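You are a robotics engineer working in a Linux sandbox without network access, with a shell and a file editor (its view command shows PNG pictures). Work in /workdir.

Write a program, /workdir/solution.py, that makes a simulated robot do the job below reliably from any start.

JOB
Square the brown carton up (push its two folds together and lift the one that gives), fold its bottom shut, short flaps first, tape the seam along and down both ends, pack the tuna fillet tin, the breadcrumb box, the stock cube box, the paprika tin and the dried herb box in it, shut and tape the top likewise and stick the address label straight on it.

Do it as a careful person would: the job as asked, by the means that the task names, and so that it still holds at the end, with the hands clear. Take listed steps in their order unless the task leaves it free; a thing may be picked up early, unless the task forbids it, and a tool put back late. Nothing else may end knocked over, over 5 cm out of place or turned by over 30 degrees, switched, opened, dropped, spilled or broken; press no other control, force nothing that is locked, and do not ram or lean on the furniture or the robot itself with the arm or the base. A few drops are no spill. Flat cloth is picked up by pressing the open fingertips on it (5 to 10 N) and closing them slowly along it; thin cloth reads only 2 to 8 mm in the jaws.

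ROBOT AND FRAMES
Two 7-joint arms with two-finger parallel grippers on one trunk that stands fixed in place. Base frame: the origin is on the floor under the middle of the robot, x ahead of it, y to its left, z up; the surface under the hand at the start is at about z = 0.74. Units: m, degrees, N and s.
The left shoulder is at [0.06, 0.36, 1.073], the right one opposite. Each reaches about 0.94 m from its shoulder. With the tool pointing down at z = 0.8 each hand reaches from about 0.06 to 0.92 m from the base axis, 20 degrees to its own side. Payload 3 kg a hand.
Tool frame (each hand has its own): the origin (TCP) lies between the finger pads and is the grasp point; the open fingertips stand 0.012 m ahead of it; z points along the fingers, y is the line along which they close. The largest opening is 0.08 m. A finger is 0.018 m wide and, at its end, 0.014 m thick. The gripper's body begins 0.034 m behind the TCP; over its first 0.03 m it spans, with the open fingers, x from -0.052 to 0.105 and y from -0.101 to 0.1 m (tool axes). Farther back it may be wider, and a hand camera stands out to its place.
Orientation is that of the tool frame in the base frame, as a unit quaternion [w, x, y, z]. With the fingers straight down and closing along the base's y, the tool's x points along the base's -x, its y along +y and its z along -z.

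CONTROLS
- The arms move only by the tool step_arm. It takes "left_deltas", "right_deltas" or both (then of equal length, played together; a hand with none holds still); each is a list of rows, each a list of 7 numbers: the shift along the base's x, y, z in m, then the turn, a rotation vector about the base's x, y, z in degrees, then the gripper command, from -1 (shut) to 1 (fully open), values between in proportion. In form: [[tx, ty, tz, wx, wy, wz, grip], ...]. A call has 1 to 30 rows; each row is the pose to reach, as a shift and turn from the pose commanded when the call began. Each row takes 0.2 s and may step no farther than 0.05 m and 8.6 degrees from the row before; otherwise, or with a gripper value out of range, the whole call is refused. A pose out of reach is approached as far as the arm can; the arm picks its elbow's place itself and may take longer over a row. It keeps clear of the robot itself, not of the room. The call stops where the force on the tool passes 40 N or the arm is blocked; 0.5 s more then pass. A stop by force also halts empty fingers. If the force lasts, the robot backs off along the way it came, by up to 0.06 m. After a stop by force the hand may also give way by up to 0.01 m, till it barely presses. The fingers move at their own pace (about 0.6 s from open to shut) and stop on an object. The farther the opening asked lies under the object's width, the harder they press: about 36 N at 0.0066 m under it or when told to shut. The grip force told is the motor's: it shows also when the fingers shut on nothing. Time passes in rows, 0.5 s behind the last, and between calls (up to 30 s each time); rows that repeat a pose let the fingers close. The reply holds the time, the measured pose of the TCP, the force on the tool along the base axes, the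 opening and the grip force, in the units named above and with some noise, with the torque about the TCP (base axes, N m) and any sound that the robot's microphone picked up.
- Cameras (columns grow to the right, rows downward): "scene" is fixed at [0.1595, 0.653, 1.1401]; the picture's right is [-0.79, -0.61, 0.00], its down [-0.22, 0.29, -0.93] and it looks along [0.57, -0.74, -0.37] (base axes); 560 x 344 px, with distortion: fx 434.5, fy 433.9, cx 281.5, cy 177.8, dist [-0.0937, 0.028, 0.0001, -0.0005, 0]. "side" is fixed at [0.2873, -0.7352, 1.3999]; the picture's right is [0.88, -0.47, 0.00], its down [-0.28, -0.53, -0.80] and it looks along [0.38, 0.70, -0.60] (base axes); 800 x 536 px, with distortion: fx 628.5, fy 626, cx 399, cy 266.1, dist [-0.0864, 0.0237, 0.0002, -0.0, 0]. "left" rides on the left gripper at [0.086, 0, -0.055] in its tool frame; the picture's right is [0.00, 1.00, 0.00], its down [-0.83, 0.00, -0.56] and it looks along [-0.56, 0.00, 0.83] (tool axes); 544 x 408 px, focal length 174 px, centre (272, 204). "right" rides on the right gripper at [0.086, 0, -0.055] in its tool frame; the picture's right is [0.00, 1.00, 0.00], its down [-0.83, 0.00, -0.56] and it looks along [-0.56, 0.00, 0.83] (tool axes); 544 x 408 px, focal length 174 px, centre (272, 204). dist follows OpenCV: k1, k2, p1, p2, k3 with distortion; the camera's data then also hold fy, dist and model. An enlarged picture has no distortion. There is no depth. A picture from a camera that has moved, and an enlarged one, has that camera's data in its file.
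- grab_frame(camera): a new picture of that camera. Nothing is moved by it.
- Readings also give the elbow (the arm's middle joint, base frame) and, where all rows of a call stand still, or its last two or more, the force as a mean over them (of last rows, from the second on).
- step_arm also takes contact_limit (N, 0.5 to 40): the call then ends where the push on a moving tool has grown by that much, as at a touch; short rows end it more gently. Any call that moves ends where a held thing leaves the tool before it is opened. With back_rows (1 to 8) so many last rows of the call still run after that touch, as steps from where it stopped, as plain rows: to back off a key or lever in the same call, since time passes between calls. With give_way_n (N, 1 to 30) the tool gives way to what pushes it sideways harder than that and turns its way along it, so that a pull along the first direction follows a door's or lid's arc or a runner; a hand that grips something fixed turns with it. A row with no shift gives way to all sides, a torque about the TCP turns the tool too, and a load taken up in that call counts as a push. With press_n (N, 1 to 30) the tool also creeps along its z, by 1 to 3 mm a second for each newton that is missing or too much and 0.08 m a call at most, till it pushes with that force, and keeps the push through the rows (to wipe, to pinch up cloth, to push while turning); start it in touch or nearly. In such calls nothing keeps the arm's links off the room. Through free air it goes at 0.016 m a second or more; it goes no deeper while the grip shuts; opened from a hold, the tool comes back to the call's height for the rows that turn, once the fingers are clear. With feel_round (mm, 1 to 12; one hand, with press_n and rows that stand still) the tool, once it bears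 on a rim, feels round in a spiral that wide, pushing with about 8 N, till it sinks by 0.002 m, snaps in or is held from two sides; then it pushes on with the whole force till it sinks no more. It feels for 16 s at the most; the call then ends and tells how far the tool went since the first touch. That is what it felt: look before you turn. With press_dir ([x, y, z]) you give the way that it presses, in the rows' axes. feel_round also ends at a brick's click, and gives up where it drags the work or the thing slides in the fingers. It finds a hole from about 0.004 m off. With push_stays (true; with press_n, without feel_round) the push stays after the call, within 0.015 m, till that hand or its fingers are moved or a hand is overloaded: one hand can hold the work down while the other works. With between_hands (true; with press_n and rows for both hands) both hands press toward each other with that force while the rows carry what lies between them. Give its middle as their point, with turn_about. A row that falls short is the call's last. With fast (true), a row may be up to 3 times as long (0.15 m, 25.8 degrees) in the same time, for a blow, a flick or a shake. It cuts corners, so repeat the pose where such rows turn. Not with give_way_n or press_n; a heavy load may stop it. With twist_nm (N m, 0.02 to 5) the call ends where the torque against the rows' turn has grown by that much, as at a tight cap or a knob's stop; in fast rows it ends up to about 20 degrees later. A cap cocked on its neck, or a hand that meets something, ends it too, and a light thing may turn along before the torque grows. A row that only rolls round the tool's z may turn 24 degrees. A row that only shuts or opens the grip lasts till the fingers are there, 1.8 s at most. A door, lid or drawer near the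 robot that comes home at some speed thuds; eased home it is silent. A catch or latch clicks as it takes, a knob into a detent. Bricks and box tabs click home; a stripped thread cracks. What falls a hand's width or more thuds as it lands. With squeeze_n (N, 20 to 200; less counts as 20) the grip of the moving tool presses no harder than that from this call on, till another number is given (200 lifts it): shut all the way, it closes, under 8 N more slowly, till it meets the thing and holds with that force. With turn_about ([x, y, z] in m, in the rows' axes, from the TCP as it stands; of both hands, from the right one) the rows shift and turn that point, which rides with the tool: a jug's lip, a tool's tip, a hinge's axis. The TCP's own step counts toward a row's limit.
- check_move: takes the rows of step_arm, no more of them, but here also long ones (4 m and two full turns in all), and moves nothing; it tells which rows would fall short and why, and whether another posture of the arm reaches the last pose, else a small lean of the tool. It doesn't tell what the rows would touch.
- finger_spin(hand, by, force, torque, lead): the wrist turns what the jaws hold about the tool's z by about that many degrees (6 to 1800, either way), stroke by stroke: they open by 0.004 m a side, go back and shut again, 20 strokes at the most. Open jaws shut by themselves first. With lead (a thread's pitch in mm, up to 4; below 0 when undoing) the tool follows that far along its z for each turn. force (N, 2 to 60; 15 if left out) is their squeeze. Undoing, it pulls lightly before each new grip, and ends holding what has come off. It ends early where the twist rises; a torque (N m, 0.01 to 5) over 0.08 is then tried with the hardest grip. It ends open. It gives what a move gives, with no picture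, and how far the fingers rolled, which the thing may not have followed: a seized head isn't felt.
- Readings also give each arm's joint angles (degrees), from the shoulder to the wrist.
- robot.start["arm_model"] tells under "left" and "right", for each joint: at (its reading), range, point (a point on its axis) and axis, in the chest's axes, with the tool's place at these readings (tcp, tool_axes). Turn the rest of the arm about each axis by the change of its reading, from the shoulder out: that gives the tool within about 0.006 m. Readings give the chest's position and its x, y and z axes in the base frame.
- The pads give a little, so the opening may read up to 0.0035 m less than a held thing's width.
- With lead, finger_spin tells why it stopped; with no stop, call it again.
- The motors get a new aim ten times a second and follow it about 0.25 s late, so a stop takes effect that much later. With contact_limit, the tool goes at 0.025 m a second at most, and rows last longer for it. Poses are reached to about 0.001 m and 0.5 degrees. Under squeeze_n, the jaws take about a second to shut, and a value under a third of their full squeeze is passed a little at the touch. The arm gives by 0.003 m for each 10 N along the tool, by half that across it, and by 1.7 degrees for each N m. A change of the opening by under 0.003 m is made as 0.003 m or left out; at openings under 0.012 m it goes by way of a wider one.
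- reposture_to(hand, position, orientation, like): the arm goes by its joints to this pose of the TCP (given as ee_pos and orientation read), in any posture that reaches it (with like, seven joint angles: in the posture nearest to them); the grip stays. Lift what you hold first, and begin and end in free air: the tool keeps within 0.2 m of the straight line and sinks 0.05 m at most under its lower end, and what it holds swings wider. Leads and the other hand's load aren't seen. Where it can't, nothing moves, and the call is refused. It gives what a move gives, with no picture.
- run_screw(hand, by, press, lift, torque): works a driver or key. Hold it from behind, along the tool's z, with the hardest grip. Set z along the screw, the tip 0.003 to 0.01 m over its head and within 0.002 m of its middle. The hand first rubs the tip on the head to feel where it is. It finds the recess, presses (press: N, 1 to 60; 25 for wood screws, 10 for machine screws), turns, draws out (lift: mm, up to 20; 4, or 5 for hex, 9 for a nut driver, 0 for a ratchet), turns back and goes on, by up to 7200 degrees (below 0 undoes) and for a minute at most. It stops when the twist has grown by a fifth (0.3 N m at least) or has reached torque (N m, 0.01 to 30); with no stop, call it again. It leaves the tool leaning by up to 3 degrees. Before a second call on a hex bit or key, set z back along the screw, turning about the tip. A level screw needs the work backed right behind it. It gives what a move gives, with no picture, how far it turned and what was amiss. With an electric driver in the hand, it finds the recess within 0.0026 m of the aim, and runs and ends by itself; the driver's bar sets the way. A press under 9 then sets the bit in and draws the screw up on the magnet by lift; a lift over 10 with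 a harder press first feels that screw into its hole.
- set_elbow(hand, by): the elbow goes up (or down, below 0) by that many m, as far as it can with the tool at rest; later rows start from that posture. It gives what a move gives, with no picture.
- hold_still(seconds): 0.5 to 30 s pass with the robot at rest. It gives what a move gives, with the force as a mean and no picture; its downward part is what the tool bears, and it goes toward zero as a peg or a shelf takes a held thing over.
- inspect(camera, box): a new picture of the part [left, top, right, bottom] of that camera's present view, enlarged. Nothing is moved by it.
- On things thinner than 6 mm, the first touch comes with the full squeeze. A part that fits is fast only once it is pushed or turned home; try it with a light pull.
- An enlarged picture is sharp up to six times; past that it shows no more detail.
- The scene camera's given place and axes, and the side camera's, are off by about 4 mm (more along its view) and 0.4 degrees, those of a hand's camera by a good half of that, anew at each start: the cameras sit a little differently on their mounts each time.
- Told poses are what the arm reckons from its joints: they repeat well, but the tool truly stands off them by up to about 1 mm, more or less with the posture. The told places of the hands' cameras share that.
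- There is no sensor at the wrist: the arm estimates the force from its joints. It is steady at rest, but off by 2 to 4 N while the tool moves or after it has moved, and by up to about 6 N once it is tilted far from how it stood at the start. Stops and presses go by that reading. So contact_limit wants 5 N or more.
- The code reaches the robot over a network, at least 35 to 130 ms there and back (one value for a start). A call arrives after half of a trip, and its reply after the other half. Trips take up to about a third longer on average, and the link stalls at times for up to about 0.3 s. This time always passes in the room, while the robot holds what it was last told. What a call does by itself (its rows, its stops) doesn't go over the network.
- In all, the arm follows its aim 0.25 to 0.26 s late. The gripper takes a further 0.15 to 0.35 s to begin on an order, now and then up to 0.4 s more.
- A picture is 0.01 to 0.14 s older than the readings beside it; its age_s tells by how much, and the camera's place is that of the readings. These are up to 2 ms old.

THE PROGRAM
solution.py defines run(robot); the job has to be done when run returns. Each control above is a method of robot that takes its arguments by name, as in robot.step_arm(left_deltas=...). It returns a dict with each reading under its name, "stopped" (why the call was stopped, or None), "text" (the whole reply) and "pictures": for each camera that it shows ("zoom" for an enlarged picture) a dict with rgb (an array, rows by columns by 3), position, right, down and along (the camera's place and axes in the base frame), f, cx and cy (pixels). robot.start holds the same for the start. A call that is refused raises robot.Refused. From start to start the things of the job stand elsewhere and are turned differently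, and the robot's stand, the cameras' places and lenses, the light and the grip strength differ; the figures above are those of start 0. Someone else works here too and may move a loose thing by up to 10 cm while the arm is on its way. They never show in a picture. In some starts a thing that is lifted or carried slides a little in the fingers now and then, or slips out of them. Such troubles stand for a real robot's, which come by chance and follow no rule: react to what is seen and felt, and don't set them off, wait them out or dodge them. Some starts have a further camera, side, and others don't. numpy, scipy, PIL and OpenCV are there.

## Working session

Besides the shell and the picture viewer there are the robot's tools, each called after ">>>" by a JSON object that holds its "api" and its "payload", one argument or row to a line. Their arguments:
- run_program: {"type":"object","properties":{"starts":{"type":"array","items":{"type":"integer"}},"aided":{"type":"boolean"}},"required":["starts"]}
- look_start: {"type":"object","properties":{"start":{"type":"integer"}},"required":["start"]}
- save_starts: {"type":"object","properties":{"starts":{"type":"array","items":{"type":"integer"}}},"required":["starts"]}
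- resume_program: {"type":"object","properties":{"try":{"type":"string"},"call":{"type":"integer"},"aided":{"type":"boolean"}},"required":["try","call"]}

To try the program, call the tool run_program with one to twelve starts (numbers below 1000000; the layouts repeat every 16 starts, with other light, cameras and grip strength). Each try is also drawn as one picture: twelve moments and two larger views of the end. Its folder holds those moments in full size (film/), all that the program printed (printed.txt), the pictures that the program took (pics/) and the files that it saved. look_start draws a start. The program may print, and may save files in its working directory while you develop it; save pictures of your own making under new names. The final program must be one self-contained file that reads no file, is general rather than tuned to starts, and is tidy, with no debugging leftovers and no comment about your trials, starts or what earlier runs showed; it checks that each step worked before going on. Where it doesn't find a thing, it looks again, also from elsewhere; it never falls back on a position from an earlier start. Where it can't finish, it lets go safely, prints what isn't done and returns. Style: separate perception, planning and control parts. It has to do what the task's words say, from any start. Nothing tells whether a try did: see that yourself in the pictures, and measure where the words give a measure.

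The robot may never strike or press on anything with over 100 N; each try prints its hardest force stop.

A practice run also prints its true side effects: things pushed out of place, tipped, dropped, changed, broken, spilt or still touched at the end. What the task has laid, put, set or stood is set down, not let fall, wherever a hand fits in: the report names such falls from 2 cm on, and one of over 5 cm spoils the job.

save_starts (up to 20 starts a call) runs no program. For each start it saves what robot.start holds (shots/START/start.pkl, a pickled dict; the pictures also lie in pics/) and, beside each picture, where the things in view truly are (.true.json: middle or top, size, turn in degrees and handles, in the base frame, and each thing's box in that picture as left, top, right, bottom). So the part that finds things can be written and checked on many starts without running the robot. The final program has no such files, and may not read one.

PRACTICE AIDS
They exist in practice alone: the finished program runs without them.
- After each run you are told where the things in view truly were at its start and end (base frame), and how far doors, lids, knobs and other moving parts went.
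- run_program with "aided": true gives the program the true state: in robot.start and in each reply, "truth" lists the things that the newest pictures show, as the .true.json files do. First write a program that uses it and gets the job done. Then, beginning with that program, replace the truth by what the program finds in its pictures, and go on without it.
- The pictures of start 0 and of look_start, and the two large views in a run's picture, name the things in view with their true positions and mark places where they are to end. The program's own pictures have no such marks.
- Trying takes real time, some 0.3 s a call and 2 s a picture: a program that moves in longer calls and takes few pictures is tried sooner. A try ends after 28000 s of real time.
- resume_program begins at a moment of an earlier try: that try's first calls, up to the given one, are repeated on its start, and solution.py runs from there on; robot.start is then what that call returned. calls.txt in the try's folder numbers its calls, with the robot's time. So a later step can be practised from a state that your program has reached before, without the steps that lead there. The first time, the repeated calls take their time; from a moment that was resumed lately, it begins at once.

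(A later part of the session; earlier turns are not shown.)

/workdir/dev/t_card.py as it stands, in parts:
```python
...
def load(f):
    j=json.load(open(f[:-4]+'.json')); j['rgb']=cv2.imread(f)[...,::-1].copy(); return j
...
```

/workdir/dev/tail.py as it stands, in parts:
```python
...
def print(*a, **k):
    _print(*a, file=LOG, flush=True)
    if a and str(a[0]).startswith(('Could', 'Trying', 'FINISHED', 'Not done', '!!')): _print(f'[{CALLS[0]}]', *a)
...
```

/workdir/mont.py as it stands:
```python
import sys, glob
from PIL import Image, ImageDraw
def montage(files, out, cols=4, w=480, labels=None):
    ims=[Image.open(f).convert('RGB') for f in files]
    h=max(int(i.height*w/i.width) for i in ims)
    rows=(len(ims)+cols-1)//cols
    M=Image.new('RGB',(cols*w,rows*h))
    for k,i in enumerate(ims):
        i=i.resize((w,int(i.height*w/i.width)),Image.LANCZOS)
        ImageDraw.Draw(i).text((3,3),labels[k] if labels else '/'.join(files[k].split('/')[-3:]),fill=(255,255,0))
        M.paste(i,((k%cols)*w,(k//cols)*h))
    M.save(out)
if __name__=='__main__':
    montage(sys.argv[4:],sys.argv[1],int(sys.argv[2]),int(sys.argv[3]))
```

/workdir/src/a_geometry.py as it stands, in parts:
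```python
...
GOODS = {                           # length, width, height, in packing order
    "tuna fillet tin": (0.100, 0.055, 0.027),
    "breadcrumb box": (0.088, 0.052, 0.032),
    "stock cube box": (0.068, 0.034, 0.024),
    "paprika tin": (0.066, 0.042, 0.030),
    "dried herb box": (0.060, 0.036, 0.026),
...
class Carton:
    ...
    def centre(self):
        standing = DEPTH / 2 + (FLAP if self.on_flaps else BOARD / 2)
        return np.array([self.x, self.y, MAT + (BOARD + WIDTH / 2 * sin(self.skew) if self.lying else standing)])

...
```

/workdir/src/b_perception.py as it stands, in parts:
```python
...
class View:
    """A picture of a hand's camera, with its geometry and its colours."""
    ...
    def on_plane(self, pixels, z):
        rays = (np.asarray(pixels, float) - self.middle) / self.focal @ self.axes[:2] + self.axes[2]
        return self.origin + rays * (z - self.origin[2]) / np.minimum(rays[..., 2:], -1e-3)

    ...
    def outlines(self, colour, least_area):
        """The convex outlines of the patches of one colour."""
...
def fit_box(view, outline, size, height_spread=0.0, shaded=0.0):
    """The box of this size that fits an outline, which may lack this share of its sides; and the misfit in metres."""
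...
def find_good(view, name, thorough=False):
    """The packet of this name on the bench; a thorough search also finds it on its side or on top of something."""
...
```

```bash
cd /workdir; ls runs/094_start146/pics | grep png | sed -n 52,80p | tr '\n' ' '; grep -n "def find_good" -B40 -A50 src/b_perception.py
```

```text
1077_zoom.png 1079_zoom.png 1082_zoom.png 1085_zoom.png 1087_zoom.png 1089_zoom.png 1091_zoom.png 1094_zoom.png 1097_zoom.png 1100_zoom.png 1106_zoom.png 1107_zoom.png 1111_zoom.png 1113_zoom.png 1116_zoom.png 1119_zoom.png 1121_zoom.png 1124_zoom.png 1126_zoom.png 1128_zoom.png 112_zoom.png 1130_zoom.png 1133_zoom.png 1139_zoom.png 113_zoom.png 1140_zoom.png 1144_zoom.png 1146_zoom.png 1149_zoom.png 202-    points = grid(np.arange(0.3, 1.1, cell), np.arange(-0.9, 0.5, cell), MAT)
203-    cover = cv2.boxFilter(view.share("mat", points), -1, tuple(round(side / cell) for side in MAT_SIZE[::-1]),
204-                          borderType=cv2.BORDER_CONSTANT)
205-    return points[cover >= 0.99 * cover.max()].mean(axis=0) if cover.max() > 0.12 else None
206-
207-
208-def find_card(view, mat):
209-    """The instruction card behind the mat, by its pale margin."""
210-    def rim(inset):
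211-        half = CARD_WIDTH / 2 - inset
212-        return np.array([[0, y * half, inset] for y in np.linspace(-1, 1, 25)]
213-                        + [[0, y * half, z] for y in (-1, 1) for z in np.linspace(0.02, 0.1, 6)])
214-
215-    pale = view.mask("grey") & (view.brightness > 0.45)
216-    feet = grid(mat[0] + np.arange(0.17, 0.34, 0.004), mat[1] + np.arange(-0.1, 0.1, 0.008), TABLE).reshape(-1, 1, 3)
217-    found = []
218-    for yaw in range(-14, 15, 2):
219-        inner, outer = (view.sample(pale, view.pixels(feet + rim(inset) @ Card(None, yaw).axes.T)).mean(axis=1)
220-                        for inset in (0.008, -0.008))
221-        found.append((np.max(inner - outer), Card(feet[np.argmax(inner - outer), 0], yaw)))
222-    contrast, card = max(found, key=lambda item: item[0])
223-    return card if contrast > 0.3 else None
224-
225-
226-def calibrate_mounts(views, hands, mat):
227-    """How each hand's camera sits on its mount, from how the views disagree about the mat; and the mat's middle."""
228-    def mounts_of(values):
229-        return dict(zip(HANDS, values[5:].reshape(2, 6)))
230-
231-    def strokes_of(values):
232-        strokes = rectangle_strokes(at_height(values, MAT - 0.001), values[2], values[3:5], 40)
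233-        return [view.pixels(strokes, mounts_of(values)[hand]) for view, hand in zip(views, hands)]
234-
235-    values, _ = fit_edges(views, [np.clip(view.greener, 0, 0.6) for view in views], strokes_of,
236-                          np.r_[mat[:2], 0, MAT_SIZE, np.zeros(12)],
237-                          [0.03, 0.03, 2, 0.0015, 0.0015] + [0.002, 0.002, 0.003, 0.2, 0.2, 0.2] * 2,
238-                          (14, 10, 6, 4, 3, 2, 2), 0.15)
239-    return mounts_of(values), at_height(values, MAT)
240-
241-
242:def find_good(view, name, thorough=False):
243-    """The packet of this name on the bench; a thorough search also finds it on its side or on top of something."""
244-    length, width, height = GOODS[name]
245-    found = []
246-    for outline in view.outlines(PACKAGING[name], 60):
247-        middle = view.on_plane(outline.mean(axis=0), TABLE + height / 2)
248-        area = cv2.contourArea(outline.astype(np.float32)) / view.scale(middle) ** 2
249-        inside = view.inside(outline)
250-        coloured = view.mask(PACKAGING[name])[inside]
251-        if not (0.4 < area / (length * width) < 5 and middle[0] < BACK_EDGE and view.shows(outline, 2).all()
252-                and coloured.mean() > 0.25 and np.mean(coloured | view.white[inside]) > 0.6
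253-                and np.median(view.brightness[inside]) > 0.22):
254-            continue
255-        surround = view.covered(Box(middle, 0, (0.14, 0.14, height))) & ~inside
256-        if middle[0] > CARD_ROW and view.mask("grey")[surround].mean() > 0.35:      # a drawing on a card
257-            continue
258-        found.append(fit_box(view, outline, GOODS[name], shaded=0.3))
259-        if thorough and found[-1][1] > 0.002:
260-            found.append(fit_box(view, outline, GOODS[name], shaded=0.7))
261-        if thorough and found[-1][1] > 0.002:
262-            for size in ((length, width, height), (length, height, width), (width, height, length)):
263-                box, misfit = fit_box(view, outline, size, 0.03, 0.7)
264-                found.append((box, 1.5 * misfit + 0.001))
265-    box, misfit = min(found, key=lambda item: item[1], default=(None, 1))
266-    return box if misfit < 0.0045 else None
267-
268-
269-def find_gun(view):
270-    """The tape gun on the bench, by the red hub of its roll and its red handle."""
271-    cell = 0.004
272-    points = grid(np.arange(0.45, 1.0, cell), np.arange(-1.0, 0.3, cell), GUN_TOP)
273-    radii = np.hypot(*np.mgrid[-12:13, -12:13]) * cell
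274-    disc, ring = radii < HUB - cell, (radii > HUB + cell) & (radii < ROLL - cell)
275-    likeness = cv2.filter2D(view.sample(view.deep_red, view.pixels(points)), -1, disc / disc.sum() - ring / ring.sum())
276-    if likeness.max() < 0.8:
277-        return None
278-    angles = np.arange(0, 360, 10)[:, None] + [0, 1]
279-    rim = np.stack([cos(angles), sin(angles), 0 * angles], axis=-1) * HUB
280-    values, _ = fit_edges([view], [view.greener], lambda v: [view.pixels(at_height(v, GUN_TOP) + rim)],
281-                          points[likeness > 0.97 * likeness.max()].mean(axis=0)[:2], (0.01, 0.01), (8, 4, 3), 0.08)
282-    hub = at_height(values, GUN_TOP)
283-    handle = grid(np.linspace(-0.055, 0.035, 19), np.linspace(-0.014, 0.014, 15), 0) + HANDLE_FROM_HUB
284-    yaws = np.arange(-135, 135, 0.5)
285-    cover = view.sample(view.deep_red, view.pixels(np.array([hub + handle @ rotation(Z, yaw).T for yaw in yaws]))).mean(axis=(1, 2))
286-    if cover.max() < 0.4:
287-        return None
288-    return Gun(hub, np.average(yaws, weights=np.maximum(cover - 0.6 * cover.max(), 0)))
289-
290-
291-def find_seat(view, tool):
292-    """How the gun sits in the hand that took this picture, by the edges and ends of its handle."""
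```

```bash
cd /workdir; cat dev/tail.py 2>/dev/null | head -150; ls dev
```

```text
# ------------------------------ dev tail ------------------------------
import pickle, time as _time
np.set_printoptions(precision=3, suppress=True, linewidth=200)
DATA = []; TRUTH = {}; CALLS = [0]
_print = print; LOG = open('log.txt', 'w')
def print(*a, **k):
    _print(*a, file=LOG, flush=True)
    if a and str(a[0]).startswith(('Could', 'Trying', 'FINISHED', 'Not done', '!!')): _print(f'[{CALLS[0]}]', *a)
class Spy:
    def __init__(s, r): s.r = r; s.start = r.start; s.Refused = r.Refused
    def __getattr__(s, n):
        def f(**k):
            CALLS[0] += 1
            out = getattr(s.r, n)(**k)
            if n in ('inspect', 'grab_frame'):
                TRUTH.clear(); TRUTH.update({t['name']: t for t in out.get('truth', [])})
                s.pic = next(iter(out['pictures'].values()))
            elif n in ('step_arm', 'reposture_to', 'set_elbow'):
                import traceback
                who = [f.name for f in traceback.extract_stack() if hasattr(Job, f.name)]
                H = [h for h in HANDS if h + '_deltas' in k or k.get('hand') == h]
                o = ' '.join(f"{h[0].upper()} p{np.array(out[h+'_ee_pos'])} F{np.round(out[h+'_wrist_force']).astype(int)} o{out[h+'_opening']*1000:.0f} g{out[h+'_grasp_force']:.0f} q{','.join(str(round(q)) for q in out[h+'_joint angles'])}" for h in H)
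                ex = [l[:150] for l in out['text'].splitlines() if l.startswith('heard') or 'out of reach' in l or 'itself' in l]
                print(f"  [{CALLS[0]}] {who[-1] if who else ''} {o}", *ex, (out['stopped'] or '')[:90])
            return out
        return f
def true_carton(T, guess):
    F = {k.split()[2] + ' ' + k.split()[3]: t for k, t in T.items() if k.startswith('brown carton') and k.endswith('flap')}
    if 'brown carton' not in T: return None
    C = T['brown carton']; f = np.array(C['centre'])
    sk = T['brown carton right wall']['now'] if 'brown carton right wall' in T else (180 - T['brown carton back wall']['now'] if 'brown carton back wall' in T else None)
    if sk is None: return None
    u = heading(C['yaw'])
    if C['tilt'] < 30:
        m = f + u * WIDTH / 2 * cos(sk)
        return Carton(m[0], m[1], C['yaw'], sk, lying=True)
    on_flaps = f[2] > 0.83; end = 'bottom' if on_flaps else 'top'
    piv = {k.split()[0]: np.array(t['pivot']) for k, t in F.items()}
    for k, t in F.items():
        if k.endswith(end): piv[k.split()[0]] = np.array(t['pivot'])
    piv['front'] = f
    if 'brown carton back wall' in T: piv['back'] = np.array(T['brown carton back wall']['centre'])
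    m = (piv['front'] + piv['back']) / 2 if 'back' in piv else (piv['left'] + piv['right']) / 2
    yaw = wrap(C['yaw'], 180)
    s = (piv['front'] - m) * [1, 1, 0]; s = unit(s) * np.sign(s[1])
    sk = sk if (heading(yaw) @ s > 0) == (sk < 90) else 180 - sk
    folds = list(guess.flaps)
    for k, t in F.items():
        if k.endswith(end):
            d = np.array(t['pivot']) - m
            name = ('left' if d[1] > 0 else 'right') if k.split()[0] in ('front', 'back') else ('far' if d[0] > 0 else 'near')
            folds[WALLS.index(name)] = t['now']
    return Carton(m[0], m[1], yaw, sk, on_flaps=on_flaps, flaps=tuple(folds))
SUPPORT = [0]; _fit = fit_carton
def fit_carton(*a, **k):
    r = _fit(*a, **k); SUPPORT[0] = r[1]; return r
_fc = find_carton
def find_carton(*a, **k):
    r = _fc(*a, **k); SUPPORT[0] = r[1]; return r
def noisy(f):
    def g(*a, **k):
        r = f(*a, **k); print(f'   {f.__name__} [{CALLS[0]}]', np.array(r) if isinstance(r, Seat) else r); return r
    return g
find_seat, seam_is_taped, end_is_taped, lies_in, find_gun = map(noisy, (find_seat, seam_is_taped, end_is_taped, lies_in, find_gun))
def show(c):
    return 'None' if c is None else f"({c.x:.4f},{c.y:.4f}) yaw {c.yaw:.1f} skew {c.skew:.1f} flaps {np.round(c.flaps).astype(int)}"
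def injector(job, drops):
    '''drops: list of (method name, nth play in it, share of its rows): the held thing is let fall there.'''
    import traceback; orig = job.arms.play; counts = {}
    def play(rows, options):
        who = [f.name for f in traceback.extract_stack() if hasattr(Job, f.name)][-1]
        counts[who] = counts.get(who, 0) + 1
        for name, n, share in drops:
            if name == who and n == counts[who]:
                orig(rows[:max(1, round(share * len(rows)))], options); hand = next(iter(rows[0])); a = job.arms.aim[hand]
                print(f'!! drop in {who} {n} at', a.point)
                orig([{hand: a._replace(opening=min(job.arms.pose(hand).opening + 0.014, 0.08))}] * 6, {})
                if 'label' in who: orig([{hand: job.arms.aim[hand]._replace(point=a.point - a.frame[:, 2] * k * 0.01)} for k in (1, 2, 3, 3, 3)], {})
                orig([{hand: job.arms.aim[hand]._replace(opening=0.0)}] * 4, {})
                raise Stalled('the held thing left the tool')
        return orig(rows, options)
    job.arms.play = play
def dev_run(robot, first=0, last=99, oracle=False, save=True, setup=None, drops=None):
    spy = Spy(robot); job = Job(spy); pics = []
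    for name in ('wide', 'zoom'):
        def wrapit(orig):
            def f(hand, *a):
                v = orig(hand, *a); import traceback
                who = [f.name for f in traceback.extract_stack() if hasattr(Job, f.name)]
                pics.append(dict(TRUTH))
                if save: DATA.append(dict(call=CALLS[0], who=who, hand=hand, picture=v.picture, truth=dict(TRUTH), mount=job.eyes.mounts[hand], gains=job.eyes.gains[hand], pose=tuple(job.arms.pose(hand)), mat=job.mat))
                return v
            return f
        setattr(job.eyes, name, wrapit(getattr(job.eyes, name)))
    def spy_locate(orig):
        def f(*a, **k):
            pics.clear(); n = len(DATA); guess = a[0] if a else Carton(0, 0, 0)
            try: c = orig(*a, **k)
            except Stalled as e:
                if not oracle: raise
                print('   locate stalled', e); c = None
            T = {}
            for t in pics: T.update(t)
            t = true_carton(T, guess) if T else None
            if T and t is None or (T and not t.lying and sum(k.endswith('flap') for k in T) < 4 and oracle):
                spy.grab_frame(camera='scene'); T.update(TRUTH); t = true_carton(T, guess)
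            print(f'   LOCATE [{CALLS[0]}] seen', show(c), f's{SUPPORT[0]:.2f} | true', show(t))
            for d in DATA[n:]: d['guess'] = guess.__dict__; d['true'] = t and t.__dict__; d['group'] = n
            if oracle and t: job.carton = c = t
            return c
        return f
    job.locate = spy_locate(job.locate); job.locate_flat = spy_locate(job.locate_flat)
    if setup: setup(job)
    if drops:
        key = next(t for t in robot.start['truth'] if t['name'] == 'brown carton')['centre']
        chosen = min(drops, key=lambda k: np.hypot(k[0] - key[0], k[1] - key[1])); chosen = drops[chosen]
        last = chosen[0]; injector(job, chosen[1:])
    t0 = _time.time()
    try:
        if 'experiment' in globals(): experiment(job)
        steps = job.steps()
        for i, (title, step) in list(enumerate(steps))[first:last + 1]:
            print(f'== {i} {title} [{CALLS[0]}] t={job.arms.reading["t"]} real {_time.time()-t0:.0f}')
            pickle.dump(dict(mat=job.mat, mounts=job.eyes.mounts, gains=job.eyes.gains, carton=job.carton and job.carton.__dict__, gun=job.gun and tuple(job.gun), goods=list(job.goods)), open(f'state{i}.pkl', 'wb'))
            if not job.attempt(title, step): break
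        else:
            if first < 99: job.let_go(); print('FINISHED', CALLS[0])
    finally:
        if save: pickle.dump(DATA, open('data.pkl', 'wb'))
        print('\n'.join(['.' * 150] * 0))
def resumed(path, park=False):
    def setup(job):
        S = pickle.load(open(path, 'rb')); job.mat = S['mat']; job.eyes.mounts = S['mounts']; job.eyes.gains = S['gains']
        job.carton = S['carton'] and Carton(**S['carton']); job.gun = Gun(*S['gun'])
        for h in HANDS:
            if job.arms.reading[h + '_grasp_force'] > 3: job.arms.aim[h] = job.arms.aim[h]._replace(opening=0.0)
        job.goods = dict.fromkeys(S['goods']); job.clutter = Clutter(job.mat)
        if park:
            for h in HANDS: job.arms.park(h)
    return setup
__pycache__
colstat.py
data.py
e.py
e1.py
ed.py
ends.py
kin.py
layouts.py
lib.py
moved.py
ortho.py
pr.sh
reach1.py
reach2.py
src.py
steps.py
t_a.py
t_cal.py
t_cal2.py
t_cal3.py
t_card.py
t_clut.py
t_clut2.py
t_col.py
t_draw.py
t_end.py
t_far.py
t_far2.py
t_flat.py
t_fold.py
t_g2.py
t_g3.py
t_goods.py
t_gun.py
t_hand.py
t_hand2.py
t_in.py
t_loc.py
t_mat.py
t_nudge.py
t_p12.py
t_pack.py
t_pinch.py
t_plan.py
t_q7.py
t_roll.py
t_sq.py
t_sw.py
t_tape.py
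t_why.py
tail.py
```

```bash
cd /workdir/dev; cat src.py; cat > t_146.py <<'EOF'
from src import *
import pickle
from PIL import Image
D = pickle.load(open('/workdir/runs/094_start146/data.pkl','rb'))
for d in D:
    if 333 <= d['call'] <= 362:
        v = View(d['picture'], d['gains'], d['mount'])
        b = find_good(v, 'paprika tin', True)
        print(d['call'], d['who'][-1], None if b is None else (b.centre.round(4), round(b.yaw,1), b.size))
        Image.fromarray(d['picture']['rgb']).save(f'/workdir/v/p{d["call"]}.png')
print(GOODS)
EOF
python t_146.py; cd ..; python mont.py v/a.png 3 544 v/p335.png v/p337.png v/p344.png v/p346.png v/p349.png v/p352.png
```

```text
import glob
for f in sorted(glob.glob('/workdir/src/*.py')): exec(compile(open(f).read(),f,'exec'))
np.set_printoptions(precision=3,suppress=True,linewidth=170)
335 search (array([0.801, 0.173, 0.755]), np.float64(82.4), (0.066, 0.042, 0.03))
337 look_closely (array([0.803, 0.175, 0.755]), np.float64(83.3), (0.066, 0.042, 0.03))
344 search (array([0.855, 0.169, 0.755]), np.float64(64.4), (0.066, 0.042, 0.03))
346 look_closely (array([0.847, 0.161, 0.775]), np.float64(79.2), (0.042, 0.03, 0.066))
349 look_closely (array([0.847, 0.17 , 0.761]), np.float64(74.5), (0.066, 0.03, 0.042))
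352 look_closely None
354 search (array([0.854, 0.169, 0.755]), np.float64(67.2), (0.066, 0.042, 0.03))
356 look_closely (array([0.847, 0.161, 0.774]), np.float64(80.1), (0.042, 0.03, 0.066))
359 look_closely (array([0.848, 0.171, 0.761]), np.float64(82.3), (0.066, 0.03, 0.042))
362 look_closely (array([0.847, 0.161, 0.777]), np.float64(79.5), (0.042, 0.03, 0.066))
{'tuna fillet tin': (0.1, 0.055, 0.027), 'breadcrumb box': (0.088, 0.052, 0.032), 'stock cube box': (0.068, 0.034, 0.024), 'paprika tin': (0.066, 0.042, 0.03), 'dried herb box': (0.06, 0.036, 0.026)}
```

View /workdir/v/a.png

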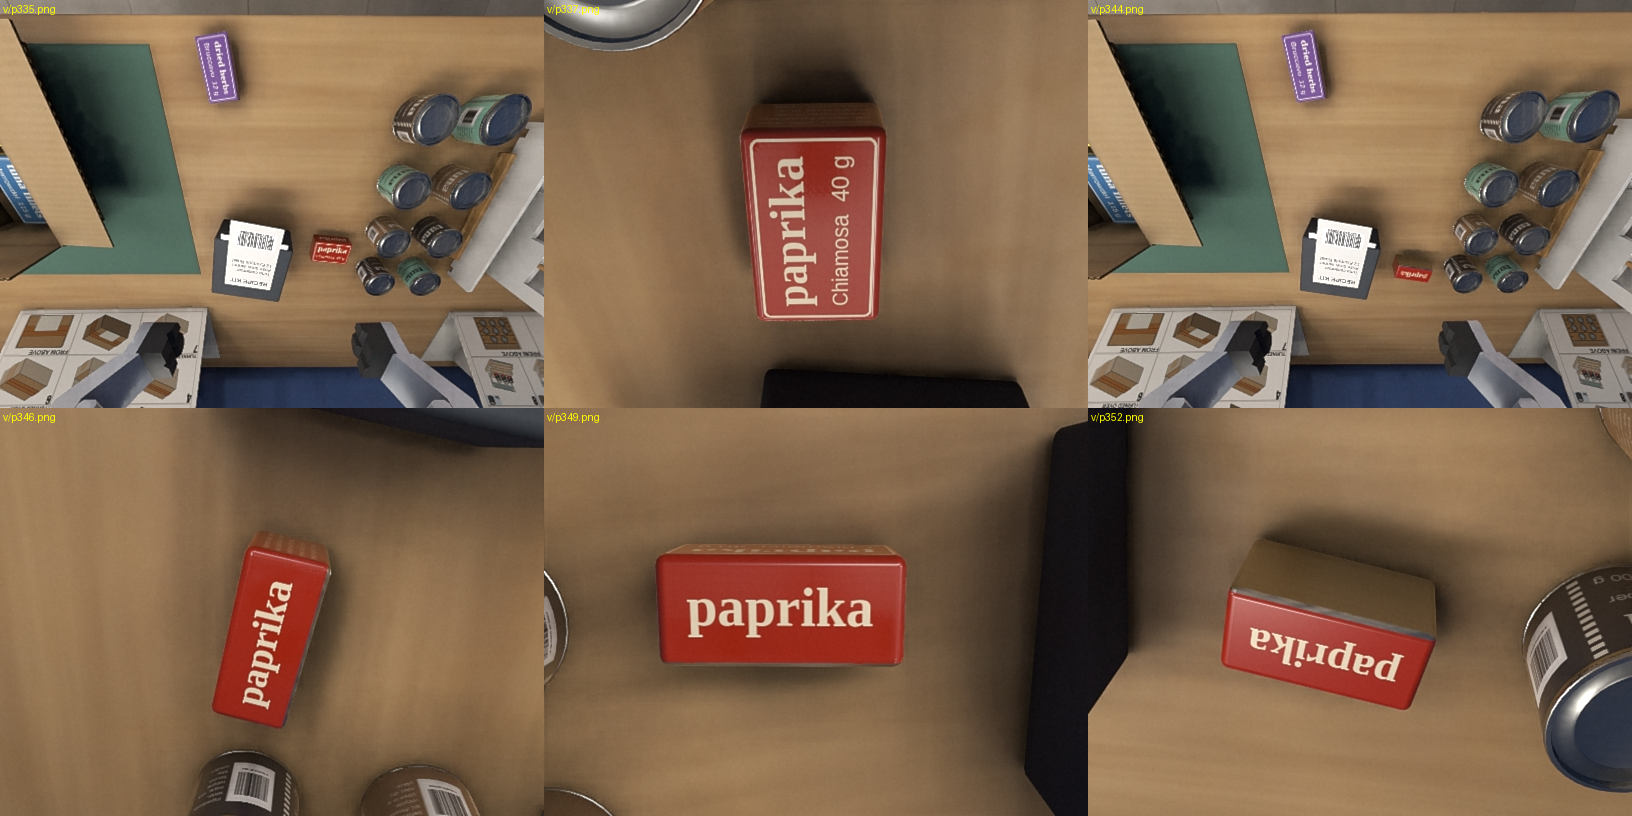

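```bash
cd /workdir; sed -n 1,200p src/b_perception.py
```

```text
# =============================================================================
# Perception
# =============================================================================

WOOD = np.array([0.418, 0.335, 0.247])      # shares of red, green and blue in the bench
# Each colour is a stretch, from pale to deep, in the plane of
# (red less blue, green less their mean), both as shares of the sum.
COLOURS = {
    "blue": ((-0.045, -0.003), (-0.32, -0.012)),
    "yellow": ((0.075, 0.020), (0.38, 0.095)),
    "green": ((0.000, 0.028), (-0.03, 0.220)),
    "red": ((0.045, -0.020), (0.55, -0.200)),
    "purple": ((-0.018, -0.032), (-0.14, -0.200)),
    "brown": ((0.150, 0.001), (0.23, 0.001)),
    "orange": ((0.330, -0.008), (0.55, -0.030)),
    "mat": ((-0.045, 0.055), (-0.075, 0.070)),
    "grey": ((-0.020, 0.000), (0.02, 0.000)),
}
PACKAGING = dict(zip(GOODS, ("blue", "yellow", "green", "red", "purple")))
FRINGES = {"red": "purple", "yellow": "green", "green": "mat"}      # colour: whose blurred rim mimics it


def morph(mask, operation, size):
    kernel = cv2.getStructuringElement(cv2.MORPH_ELLIPSE, (size, size))
    return cv2.morphologyEx(mask.astype(np.uint8), operation, kernel) > 0


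def hulls(mask, least_area):
    contours = cv2.findContours(mask.astype(np.uint8), cv2.RETR_EXTERNAL, cv2.CHAIN_APPROX_SIMPLE)[0]
    return [cv2.convexHull(c)[:, 0].astype(float) for c in contours if cv2.contourArea(c) >= least_area]


def white_balance(picture):
    """Gains that give the bench its true colour and a brightness of one half."""
    rgb = picture["rgb"].astype(np.float32) / 255
    hue, saturation, value = cv2.split(cv2.cvtColor(rgb, cv2.COLOR_RGB2HSV))
    wood = rgb[(hue > 15) & (hue < 50) & (saturation > 0.28) & (saturation < 0.6) & (value > 0.25)]
    if len(wood) < 2000:
        return np.ones(3, np.float32)
    total = wood.sum(axis=1, keepdims=True)
    return (WOOD / np.median(wood / total, axis=0) * 1.5 / np.median(total)).astype(np.float32)


class View:
    """A picture of a hand's camera, with its geometry and its colours."""

    def __init__(self, picture, gains, mount):
        self.picture = picture
        self.focal = picture["f"]
        self.middle = np.array([picture["cx"], picture["cy"]]) - 0.5
        self.origin, self.axes = self.placed(mount)
        rgb = cv2.GaussianBlur(picture["rgb"].astype(np.float32) / 255 * gains, (0, 0), 0.7)
        red, green, blue = cv2.split(rgb)
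        total = red + green + blue + 0.01
        self.shape = total.shape
        self.brightness = total / 3
        warm, leafy = (red - blue) / total, (green - (red + blue) / 2) / total * 2.5
        self.warm, self.leafy, self.deep_red = warm, leafy, (warm > 0.12) & (leafy < -0.17)
        self.greener = 3 * (green - red * WOOD[1] / WOOD[0])        # than wood or cardboard, in light or shade
        self.tone = np.dstack([self.greener, 2 * (blue - red * WOOD[2] / WOOD[0]), self.brightness])
        self.unlike = {}
        for colour, ((x0, y0), (x1, y1)) in COLOURS.items():
            x, y, dx, dy = warm - x0, leafy - y0 * 2.5, x1 - x0, (y1 - y0) * 2.5
            depth = np.clip((x * dx + y * dy) / (dx * dx + dy * dy), 0, 1)
            self.unlike[colour] = np.hypot(x - depth * dx, y - depth * dy)
        self.least_unlike = np.min(list(self.unlike.values()), axis=0)
        self.white = (self.brightness > 0.55) & (self.unlike["grey"] < 0.07)

    def placed(self, mount):
        """The camera's place and axes, given the shift and turn of its mount."""
        axes = np.array([self.picture[name] for name in ("right", "down", "along")])
        turn = Rotation.from_rotvec(np.radians(mount[3:])).as_matrix()
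        return np.array(self.picture["position"]) + mount[:3] @ axes, turn @ axes

    def pixels(self, points, mount=None):
        origin, axes = (self.origin, self.axes) if mount is None else self.placed(mount)
        local = (points - origin) @ axes.T
        return self.middle + self.focal * local[..., :2] / np.maximum(local[..., 2:], 1e-2)

    def on_plane(self, pixels, z):
        rays = (np.asarray(pixels, float) - self.middle) / self.focal @ self.axes[:2] + self.axes[2]
        return self.origin + rays * (z - self.origin[2]) / np.minimum(rays[..., 2:], -1e-3)

    def scale(self, points):
        """Pixels per metre at these points."""
        return self.focal / np.maximum((points - self.origin) @ self.axes[2], 1e-2)

    def shows(self, pixels, margin=0):
        return np.all((pixels >= margin) & (pixels <= np.array(self.shape[::-1]) - 1 - margin), axis=-1)

    def sample(self, image, pixels):
        places = pixels.reshape(len(pixels), -1, 2).astype(np.float32)
        values = cv2.remap(image.astype(np.float32), places, None, cv2.INTER_LINEAR)
        return values.reshape(pixels.shape[:-1] + image.shape[2:])

    def mask(self, colour):
        return (self.unlike[colour] <= self.least_unlike) & (self.brightness > 0.1)

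    def share(self, colour, points):
        """How much of each of these points shows this colour."""
        return self.sample(self.mask(colour), self.pixels(points))

    def outlines(self, colour, least_area):
        """The convex outlines of the patches of one colour."""
        mask = self.mask(colour)
        if colour in FRINGES:
            mask &= ~morph(morph(self.mask(FRINGES[colour]), cv2.MORPH_OPEN, 5), cv2.MORPH_DILATE, 7)
        mask |= self.white & morph(morph(mask, cv2.MORPH_OPEN, 3), cv2.MORPH_DILATE, 9)       # print and gloss
        core = morph(morph(mask, cv2.MORPH_CLOSE, 3), cv2.MORPH_OPEN, 5)
        rim = self.unlike[colour] < np.minimum(self.unlike["brown"], self.unlike["mat"])
        return hulls(morph(core, cv2.MORPH_CLOSE, 9) | (morph(core, cv2.MORPH_DILATE, 5) & rim), least_area)

    def inside(self, outline):
        return cv2.fillConvexPoly(np.zeros(self.shape, np.uint8), outline.astype(np.int32), 1) > 0

    def covered(self, box):
        """The part of the picture that a box takes up."""
        return self.inside(cv2.convexHull(self.pixels(box.corners()).astype(np.float32))[:, 0])

    def edges_near(self, ends, reach, image):
        """For short strokes in the picture: their normals, the offset of the best edge and its strength."""
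        tangents = ends[:, 1] - ends[:, 0]
        tangents /= np.linalg.norm(tangents, axis=1, keepdims=True) + 1e-9
        normals = tangents[:, ::-1] * [1, -1]
        offsets = np.arange(-reach - 1.5, reach + 1.6, 0.5)
        places = ends[:, :1] + normals[:, None] * offsets[:, None]
        profile = np.mean([self.sample(image, places + tangents[:, None] * slide) for slide in (-3, -1, 1, 3)], axis=0)
        steps = np.linalg.norm((profile[:, 6:] - profile[:, :-6]).reshape(len(ends), len(offsets) - 6, -1), axis=2)
        best = np.argmax(steps * (1 - 0.4 * (offsets[3:-3] / reach) ** 2), axis=1)
        return normals, offsets[3:-3][best], steps.max(axis=1) * self.shows(places[:, [0, -1]], 3).all(axis=1)


def fit_box(view, outline, size, height_spread=0.0, shaded=0.0):
    """The box of this size that fits an outline, which may lack this share of its sides; and the misfit in metres."""
    angles = np.arange(0, 360, 10)
    directions = np.array([cos(angles), sin(angles)])
    extent = (outline @ directions).max(axis=0)

    def box_of(values):
        return Box(at_height(values, TABLE + size[2] / 2 + height_spread * abs(values[3])), values[2], size)

    def misfit(values):
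        corners = box_of(values).corners()
        reach = view.pixels(corners) @ directions
        whole, top = reach.max(axis=0), reach[1::2].max(axis=0)
        excess = whole - extent - shaded * np.clip(whole - extent, 0, whole - top)
        return np.r_[excess / view.scale(corners[1]) * 1000, values[3]]

    rough = view.on_plane(outline.mean(axis=0), TABLE + size[2] / 2)
    best = min((least_squares(misfit, (*rough[:2], yaw, 0.1), loss="soft_l1", x_scale=(0.01, 0.01, 10, 1), max_nfev=25)
                for yaw in (0, 60, 120)), key=lambda result: result.cost)
    return box_of(best.x), np.sqrt(np.mean(best.fun ** 2)) / 1000


def fit_edges(views, images, strokes_of, start, spread, reaches, least_step, seen_at=None):
    """Pull a model onto the edges in pictures; gives its parameters and the share of strokes that found an edge.

    strokes_of(parameters) gives for each view the pixels of both ends of short strokes along the model's edges,
    seen_at(parameters) those of them that should show, and spread how far each parameter may be off.
    """
    start, spread = np.array(start, float), np.array(spread, float)
    parameters, support = start, 0.0
    for reach in reaches:
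        matches, expected = [], 0
        seen = seen_at(parameters) if seen_at else [True] * len(views)
        for view, image, ends, wanted in zip(views, images, strokes_of(parameters), seen):
            chosen = np.flatnonzero(wanted & view.shows(ends[:, 0], reach + 5))
            normals, offsets, steps = view.edges_near(ends[chosen] if len(chosen) else ends[:1], reach, image)
            found = np.flatnonzero(steps[:len(chosen)] > least_step)
            targets = ends[chosen[found], 0] + normals[found] * offsets[found, None]
            matches.append((chosen[found], normals[found], targets))
            expected += len(chosen)

        def misfits(values):
            return np.concatenate([np.sum((ends[chosen, 0] - targets) * normals, axis=1)
                                   for ends, (chosen, normals, targets) in zip(strokes_of(values), matches)])

        weights = 0.4 / np.sqrt(1 + (misfits(parameters) / (0.4 * reach)) ** 2)
        scaled = least_squares(lambda v: np.r_[misfits(start + v * spread) * weights, v],
                               (parameters - start) / spread, loss="soft_l1", f_scale=0.5, max_nfev=4).x
        parameters = start + scaled * spread
        support = np.sum(np.abs(misfits(parameters)) < 2) / max(expected, 1)
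    return parameters, support


def rectangle_strokes(centre, yaw, size, count=24):
    corners = centre + (np.array([[-1, -1, 0], [1, -1, 0], [1, 1, 0], [-1, 1, 0]]) * [*size, 0] / 2) @ rotation(Z, yaw).T
    sides = np.roll(corners, -1, axis=0) - corners
    shares = np.linspace(0.05, 0.95, count)[:, None] + [0, 0.01]
    return (corners[:, None, None] + sides[:, None, None] * shares[..., None]).reshape(-1, 2, 3)


Gun = namedtuple("Gun", "hub yaw")
Seat = namedtuple("Seat", "sag sink slide")     # how far the gun has turned, and slid along the fingers and its handle


def find_mat(view):
    """The middle of the cutting mat, roughly."""
```

```bash
cd /workdir; sed -n 336,400p src/b_perception.py; grep -n "def lies_in" -A22 src/b_perception.py; grep -n "^class Box" -A45 src/a_geometry.py; cat dev/t_g3.py | head -50; ls runs | sed 's/_.*//' | uniq -c | tail -22 | tr '\n' ' '; du -sh runs; df -h /workdir | tail -1; nproc
```

```text
class Clutter:
    """Whatever else stands on the bench. Its height is not seen, so wide things count as tall."""
    CELL = 0.004

    def __init__(self, mat):
        self.points = grid(np.arange(0.52, 0.98, self.CELL), mat[1] + np.arange(0.05, 0.75, self.CELL), TABLE)
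        self.taken = np.zeros(self.points.shape[:2], bool)
        self.gap = np.ones(self.taken.shape)

    def update(self, view, known):
        """Take in the part of the bench that this view shows, leaving out the known boxes."""
        patterned = cv2.morphologyEx(view.brightness, cv2.MORPH_GRADIENT, np.ones((3, 3))) > 0.12 * view.brightness
        other = morph((view.unlike["brown"] > 0.07) | (view.brightness < 0.24) | patterned, cv2.MORPH_OPEN, 3)
        for box in known:
            other &= ~view.covered(replace(box, size=tuple(np.add(box.size, 0.016))))
        other = morph(other, cv2.MORPH_CLOSE, 9)
        levels = [view.pixels(self.points + Z * height) for height in (0.01, 0.025)]
        taken = np.all([view.sample(other, pixels) > 0.5 for pixels in levels], axis=0)
        self.taken = morph(np.where(view.shows(levels[0]) & view.shows(levels[1]), taken, self.taken), cv2.MORPH_OPEN, 5)
        inward, outward = (cv2.distanceTransform(mask.astype(np.uint8), cv2.DIST_L2, 3) for mask in (self.taken, ~self.taken))
        self.gap = (np.minimum(outward, 100) - inward) * self.CELL

    def distance(self, points):
        cells = np.clip(np.round((points - self.points[0, 0])[..., :2] / self.CELL), 0, np.subtract(self.gap.shape, 1))
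        gap = self.gap[cells[..., 0].astype(int), cells[..., 1].astype(int)]
        return np.maximum(gap, points[..., 2] - TABLE - np.maximum(0.056, -gap))


def panel_strokes():
    """Short strokes along the edges of a panel, in its own half-edges, and the two faces that meet at each."""
    strokes, faces = [], []
    for axis, count in ((0, 14), (1, 7)):
        for side, face, place in product((-1, 1), (-1, 1), np.linspace(-0.88, 0.88, count)):
            direction, first, second = np.eye(3)[axis], np.eye(3)[1 - axis] * side, Z * face
            strokes.append([first + second + direction * (place + step) for step in (0, 0.02)])
            faces.append([first, second])
    return np.array(strokes), np.array(faces)


PANEL_STROKES, PANEL_FACES = panel_strokes()


def carton_strokes(carton):
    panels = carton.panels()
    return (panels[:, None, None, 0] + np.einsum("sek,pkd->psed", PANEL_STROKES, panels[:, 1:])).reshape(-1, 2, 3)


def carton_outline(carton, eye):
    """Which of the carton's strokes stand out against something well behind them, seen from this point."""
    panels, points = carton.panels(), carton_strokes(carton)[:, 0]
    normals = np.einsum("sek,pkd->psed", PANEL_FACES, panels[:, 1:]).reshape(-1, 2, 3)
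    normals /= np.linalg.norm(normals, axis=2, keepdims=True)
    rays = (points - eye) / np.linalg.norm(points - eye, axis=1, keepdims=True)
    facing = np.einsum("sed,sd->se", normals, rays)
    outward = normals.sum(axis=1) - rays * facing.sum(axis=1, keepdims=True)
    probes = points + 0.004 * outward / (np.linalg.norm(outward, axis=1, keepdims=True) + 1e-9) + 0.012 * rays
    inverses = np.linalg.inv(panels[:, 1:])
    starts = np.einsum("pd,pdk->pk", eye - panels[:, 0], inverses)[:, None]
    spans = np.einsum("sd,pdk->psk", probes - eye, inverses) + 1e-12
    low, high = (-np.sign(spans) - starts) / spans, (np.sign(spans) - starts) / spans
    blocked = low.max(axis=2) < np.minimum(high.min(axis=2), 1)
    return (facing[:, 0] * facing[:, 1] < 0) & ~blocked.any(axis=0)


def place_carton(views, guess, mat, yaw_range):
490:def lies_in(view, carton, name):
491-    """Whether the packet of this name shows inside the open carton."""
492-    cell = 0.004
493-    floor = grid(np.arange(-0.105, 0.105, cell), np.arange(-0.07, 0.07, cell), 0) @ rotation(Z, carton.yaw).T
494-    shown = morph(view.share(PACKAGING[name], carton.centre + floor) > 0.5, cv2.MORPH_OPEN, 3)
495-    return shown.sum() * cell ** 2 > 0.15 * GOODS[name][0] * GOODS[name][1]
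117:class Box:
118-    """An upright box; its length lies along the heading of its yaw."""
119-    centre: np.ndarray
120-    yaw: float
121-    size: tuple
122-
123-    @property
124-    def top(self):
125-        return self.centre[2] + self.size[2] / 2
126-
127-    def corners(self):
128-        return self.centre + (CORNERS * self.size / 2) @ rotation(Z, self.yaw).T
129-
130-    def distance(self, points):
131-        """Signed distance from each point to the surface."""
132-        excess = np.abs((points - self.centre) @ rotation(Z, self.yaw)) - np.array(self.size) / 2
133-        return np.linalg.norm(np.maximum(excess, 0), axis=-1) + np.minimum(excess.max(axis=-1), 0)
134-
135-
136-def mat_box(middle):
137-    return Box(middle, 0, (*MAT_SIZE, 0))
138-
139-
140-@dataclass(frozen=True)
141-class Card:
142-    """The instruction card, which leans back from the middle of its lower edge."""
143-    foot: np.ndarray
144-    yaw: float
145-
146-    @property
147-    def axes(self):
148-        """Into its face, along its lower edge, and up it."""
149-        return rotation(Z, self.yaw) @ rotation(Y, CARD_LEAN)
150-
151-    def distance(self, points):
152-        return Box(np.array([0.05, 0, 0.15]), 0, (0.11, CARD_WIDTH + 0.02, 0.32)).distance((points - self.foot) @ self.axes)
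153-
154-
155-@dataclass(frozen=True)
156-class Carton:
157-    """The carton as a tube of four walls, which lies on a long wall or stands on an end."""
158-    x: float
159-    y: float
160-    yaw: float                      # heading of the long walls
161-    skew: float = 90.0              # angle between long and short walls
162-    lying: bool = False
import pickle,sys,glob
exec(open('/workdir/dev/src.py').read())
np.set_printoptions(precision=3,suppress=True)
MIS=[]; _fb=fit_box
def fit_box(*a,**k):
    r=_fb(*a,**k); MIS.append(r); return r
err={'search':[],'close_in':[]}
for r in sys.argv[1:]:
  for d in pickle.load(open(f'/workdir/runs/{r}/data.pkl','rb')):
    w=d['who'][-1:] and d['who'][-1]
    if w in('search','close_in') and 'look_for_gun' not in d['who']:
        v=View(d['picture'],d['gains'],d['mount'])
        for name in GOODS:
            t=d['truth'].get(name)
            out=t and t['centre'][1]>d['mat'][1]+0.1
            if w=='close_in' and not (out and np.hypot(*(np.array(t['centre'])-(d['pose'][0]+0.11*d['pose'][1][:,2]))[:2])<0.03): continue
            MIS.clear(); b=find_good(v,name,w=='close_in')
            ms=np.array([m*1000 for _,m in MIS])
            if out and b:
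                e=(b.centre-t['centre'])*1000; ey=wrap(b.yaw-t['yaw'],180); err[w].append([*e,ey,ms.min()])
                if np.linalg.norm(e)>5 or abs(ey)>6 or b.size!=GOODS[name]: print('ERR',r,d['call'],w,name,e,round(ey),b.size,ms)
            elif out: print('MISS',r,d['call'],w,name,t['centre'],ms)
            elif b and b.centre[1]>d['mat'][1]+0.1: print('FALSE',r,d['call'],w,name,b.centre,ms)
for k,e in err.items():
    e=np.array(e); print(k,len(e),'mean',e.mean(0),'std',e.std(0),'max',np.abs(e).max(0))
      1 073       1 074       1 075       2 076       2 077       4 078       4 079       6 080       4 081       4 082       8 083       6 084       8 085       8 086       2 087      12 088       1 089       1 090       1 091       1 092       1 093      12 094 7.9G	runs
/dev/vda        252G  9.5G   72G  12% /
2
```

```bash
cd /workdir/dev; cat > t_146.py <<'EOF'
from src import *
import pickle
from PIL import Image
D = pickle.load(open('/workdir/runs/094_start146/data.pkl','rb'))
name='paprika tin'; L,W,H=GOODS[name]
for d in D:
    if 333 <= d['call'] <= 362:
        v = View(d['picture'], d['gains'], d['mount'])
        img=d['picture']['rgb'].copy()
        for outline in v.outlines('red',60):
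            m=v.on_plane(outline.mean(axis=0), 0.76)
            cv2.polylines(img,[outline.astype(np.int32)],True,(0,255,0),1)
            if np.hypot(m[0]-0.83,m[1]-0.17)>0.05: continue
            print(d['call'], d['who'][-1], len(outline))
            for size in ((L,W,H),(L,H,W),(W,H,L)):
                print('   ',size,*[f'| {hs} {sh}: {(lambda b,m: (b.centre.round(3).tolist(), round(b.yaw%180), round(m*1000,1)))(*fit_box(v,outline,size,hs,sh))}' for hs,sh in ((0,0.7),(0.03,0.7),(0,0.95))])
        Image.fromarray(img).save(f'/workdir/v/p{d["call"]}.png')
EOF
python t_146.py; cd ..; python mont.py v/a.png 3 544 v/p335.png v/p337.png v/p344.png v/p346.png v/p349.png v/p352.png
```

```text
335 search 20
    (0.066, 0.042, 0.03) | 0 0.7: ([0.801, 0.173, 0.755], 82, np.float64(1.3)) | 0.03 0.7: ([0.802, 0.173, 0.755], 75, np.float64(1.7)) | 0 0.95: ([0.801, 0.173, 0.755], 82, np.float64(0.9))
    (0.066, 0.03, 0.042) | 0 0.7: ([0.798, 0.17, 0.761], 84, np.float64(1.3)) | 0.03 0.7: ([0.798, 0.17, 0.761], 84, np.float64(1.3)) | 0 0.95: ([0.797, 0.17, 0.761], 84, np.float64(0.9))
    (0.042, 0.03, 0.066) | 0 0.7: ([0.787, 0.168, 0.773], 85, np.float64(4.0)) | 0.03 0.7: ([0.748, 0.148, 0.828], 84, np.float64(2.9)) | 0 0.95: ([0.786, 0.168, 0.773], 86, np.float64(3.9))
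337 look_closely 34
    (0.066, 0.042, 0.03) | 0 0.7: ([0.803, 0.175, 0.755], 83, np.float64(2.1)) | 0.03 0.7: ([0.802, 0.175, 0.755], 65, np.float64(5.3)) | 0 0.95: ([0.803, 0.176, 0.755], 83, np.float64(1.6))
    (0.066, 0.03, 0.042) | 0 0.7: ([0.804, 0.181, 0.761], 83, np.float64(2.7)) | 0.03 0.7: ([0.804, 0.18, 0.761], 66, np.float64(5.1)) | 0 0.95: ([0.804, 0.182, 0.761], 83, np.float64(2.2))
    (0.042, 0.03, 0.066) | 0 0.7: ([0.806, 0.191, 0.773], 84, np.float64(1.4)) | 0.03 0.7: ([0.805, 0.187, 0.773], 179, np.float64(2.7)) | 0 0.95: ([0.806, 0.191, 0.773], 84, np.float64(1.0))
344 search 13
    (0.066, 0.042, 0.03) | 0 0.7: ([0.855, 0.169, 0.755], 64, np.float64(4.1)) | 0.03 0.7: ([0.863, 0.169, 0.755], 60, np.float64(5.8)) | 0 0.95: ([0.854, 0.168, 0.755], 67, np.float64(3.0))
    (0.066, 0.03, 0.042) | 0 0.7: ([0.845, 0.166, 0.761], 75, np.float64(2.7)) | 0.03 0.7: ([0.858, 0.168, 0.761], 60, np.float64(6.1)) | 0 0.95: ([0.844, 0.165, 0.761], 75, np.float64(1.0))
    (0.042, 0.03, 0.066) | 0 0.7: ([0.832, 0.164, 0.773], 76, np.float64(4.4)) | 0.03 0.7: ([0.811, 0.155, 0.803], 145, np.float64(5.1)) | 0 0.95: ([0.83, 0.164, 0.773], 77, np.float64(3.2))
346 look_closely 29
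    (0.066, 0.042, 0.03) | 0 0.7: ([0.85, 0.172, 0.755], 76, np.float64(3.7)) | 0.03 0.7: ([0.849, 0.172, 0.755], 66, np.float64(4.9)) | 0 0.95: ([0.85, 0.172, 0.755], 76, np.float64(3.6))
    (0.066, 0.03, 0.042) | 0 0.7: ([0.848, 0.168, 0.761], 79, np.float64(1.4)) | 0.03 0.7: ([0.848, 0.17, 0.761], 64, np.float64(4.0)) | 0 0.95: ([0.848, 0.167, 0.761], 79, np.float64(1.2))
    (0.042, 0.03, 0.066) | 0 0.7: ([0.847, 0.162, 0.773], 79, np.float64(1.2)) | 0.03 0.7: ([0.847, 0.161, 0.775], 79, np.float64(1.2)) | 0 0.95: ([0.847, 0.162, 0.773], 79, np.float64(1.2))
349 look_closely 30
    (0.066, 0.042, 0.03) | 0 0.7: ([0.843, 0.171, 0.755], 79, np.float64(4.6)) | 0.03 0.7: ([0.845, 0.17, 0.755], 67, np.float64(5.5)) | 0 0.95: ([0.842, 0.171, 0.755], 79, np.float64(4.6))
    (0.066, 0.03, 0.042) | 0 0.7: ([0.847, 0.17, 0.761], 79, np.float64(1.6)) | 0.03 0.7: ([0.847, 0.17, 0.761], 75, np.float64(2.2)) | 0 0.95: ([0.848, 0.17, 0.761], 79, np.float64(1.6))
    (0.042, 0.03, 0.066) | 0 0.7: ([0.851, 0.169, 0.773], 79, np.float64(3.9)) | 0.03 0.7: ([0.854, 0.166, 0.795], 79, np.float64(2.4)) | 0 0.95: ([0.851, 0.168, 0.773], 79, np.float64(3.9))
352 look_closely 28
    (0.066, 0.042, 0.03) | 0 0.7: ([0.858, 0.166, 0.755], 79, np.float64(4.7)) | 0.03 0.7: ([0.861, 0.165, 0.755], 60, np.float64(6.3)) | 0 0.95: ([0.857, 0.166, 0.755], 79, np.float64(4.0))
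    (0.066, 0.03, 0.042) | 0 0.7: ([0.848, 0.167, 0.761], 79, np.float64(3.1)) | 0.03 0.7: ([0.852, 0.167, 0.761], 55, np.float64(5.4)) | 0 0.95: ([0.847, 0.167, 0.761], 79, np.float64(1.8))
    (0.042, 0.03, 0.066) | 0 0.7: ([0.833, 0.17, 0.773], 80, np.float64(4.7)) | 0.03 0.7: ([0.83, 0.17, 0.785], 46, np.float64(5.4)) | 0 0.95: ([0.833, 0.17, 0.773], 81, np.float64(3.3))
354 search 14
    (0.066, 0.042, 0.03) | 0 0.7: ([0.854, 0.169, 0.755], 67, np.float64(3.7)) | 0.03 0.7: ([0.867, 0.172, 0.755], 60, np.float64(7.6)) | 0 0.95: ([0.852, 0.168, 0.755], 67, np.float64(2.9))
    (0.066, 0.03, 0.042) | 0 0.7: ([0.844, 0.166, 0.761], 76, np.float64(2.6)) | 0.03 0.7: ([0.862, 0.17, 0.761], 60, np.float64(8.0)) | 0 0.95: ([0.843, 0.166, 0.761], 76, np.float64(1.0))
    (0.042, 0.03, 0.066) | 0 0.7: ([0.832, 0.164, 0.773], 73, np.float64(4.4)) | 0.03 0.7: ([0.811, 0.156, 0.802], 145, np.float64(5.5)) | 0 0.95: ([0.829, 0.164, 0.773], 79, np.float64(3.3))
356 look_closely 31
    (0.066, 0.042, 0.03) | 0 0.7: ([0.849, 0.173, 0.755], 86, np.float64(4.1)) | 0.03 0.7: ([0.848, 0.172, 0.755], 94, np.float64(5.2)) | 0 0.95: ([0.849, 0.172, 0.755], 76, np.float64(3.7))
    (0.066, 0.03, 0.042) | 0 0.7: ([0.848, 0.167, 0.761], 80, np.float64(1.4)) | 0.03 0.7: ([0.848, 0.167, 0.761], 77, np.float64(1.6)) | 0 0.95: ([0.848, 0.167, 0.761], 80, np.float64(1.2))
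    (0.042, 0.03, 0.066) | 0 0.7: ([0.847, 0.162, 0.773], 80, np.float64(1.2)) | 0.03 0.7: ([0.847, 0.161, 0.774], 80, np.float64(1.2)) | 0 0.95: ([0.847, 0.162, 0.773], 80, np.float64(1.2))
359 look_closely 31
    (0.066, 0.042, 0.03) | 0 0.7: ([0.843, 0.171, 0.755], 80, np.float64(4.6)) | 0.03 0.7: ([0.846, 0.171, 0.755], 94, np.float64(5.6)) | 0 0.95: ([0.843, 0.171, 0.755], 80, np.float64(4.5))
    (0.066, 0.03, 0.042) | 0 0.7: ([0.848, 0.17, 0.761], 80, np.float64(1.7)) | 0.03 0.7: ([0.848, 0.17, 0.761], 82, np.float64(1.9)) | 0 0.95: ([0.848, 0.17, 0.761], 80, np.float64(1.6))
    (0.042, 0.03, 0.066) | 0 0.7: ([0.851, 0.169, 0.773], 80, np.float64(3.9)) | 0.03 0.7: ([0.854, 0.167, 0.795], 80, np.float64(2.4)) | 0 0.95: ([0.851, 0.169, 0.773], 80, np.float64(3.8))
362 look_closely 37
    (0.066, 0.042, 0.03) | 0 0.7: ([0.85, 0.172, 0.755], 76, np.float64(4.0)) | 0.03 0.7: ([0.85, 0.172, 0.755], 65, np.float64(5.2)) | 0 0.95: ([0.85, 0.172, 0.755], 76, np.float64(3.9))
    (0.066, 0.03, 0.042) | 0 0.7: ([0.848, 0.168, 0.761], 80, np.float64(1.5)) | 0.03 0.7: ([0.848, 0.168, 0.761], 75, np.float64(1.9)) | 0 0.95: ([0.848, 0.167, 0.761], 80, np.float64(1.3))
    (0.042, 0.03, 0.066) | 0 0.7: ([0.847, 0.162, 0.773], 80, np.float64(1.4)) | 0.03 0.7: ([0.847, 0.161, 0.777], 80, np.float64(1.3)) | 0 0.95: ([0.847, 0.162, 0.773], 80, np.float64(1.4))
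```

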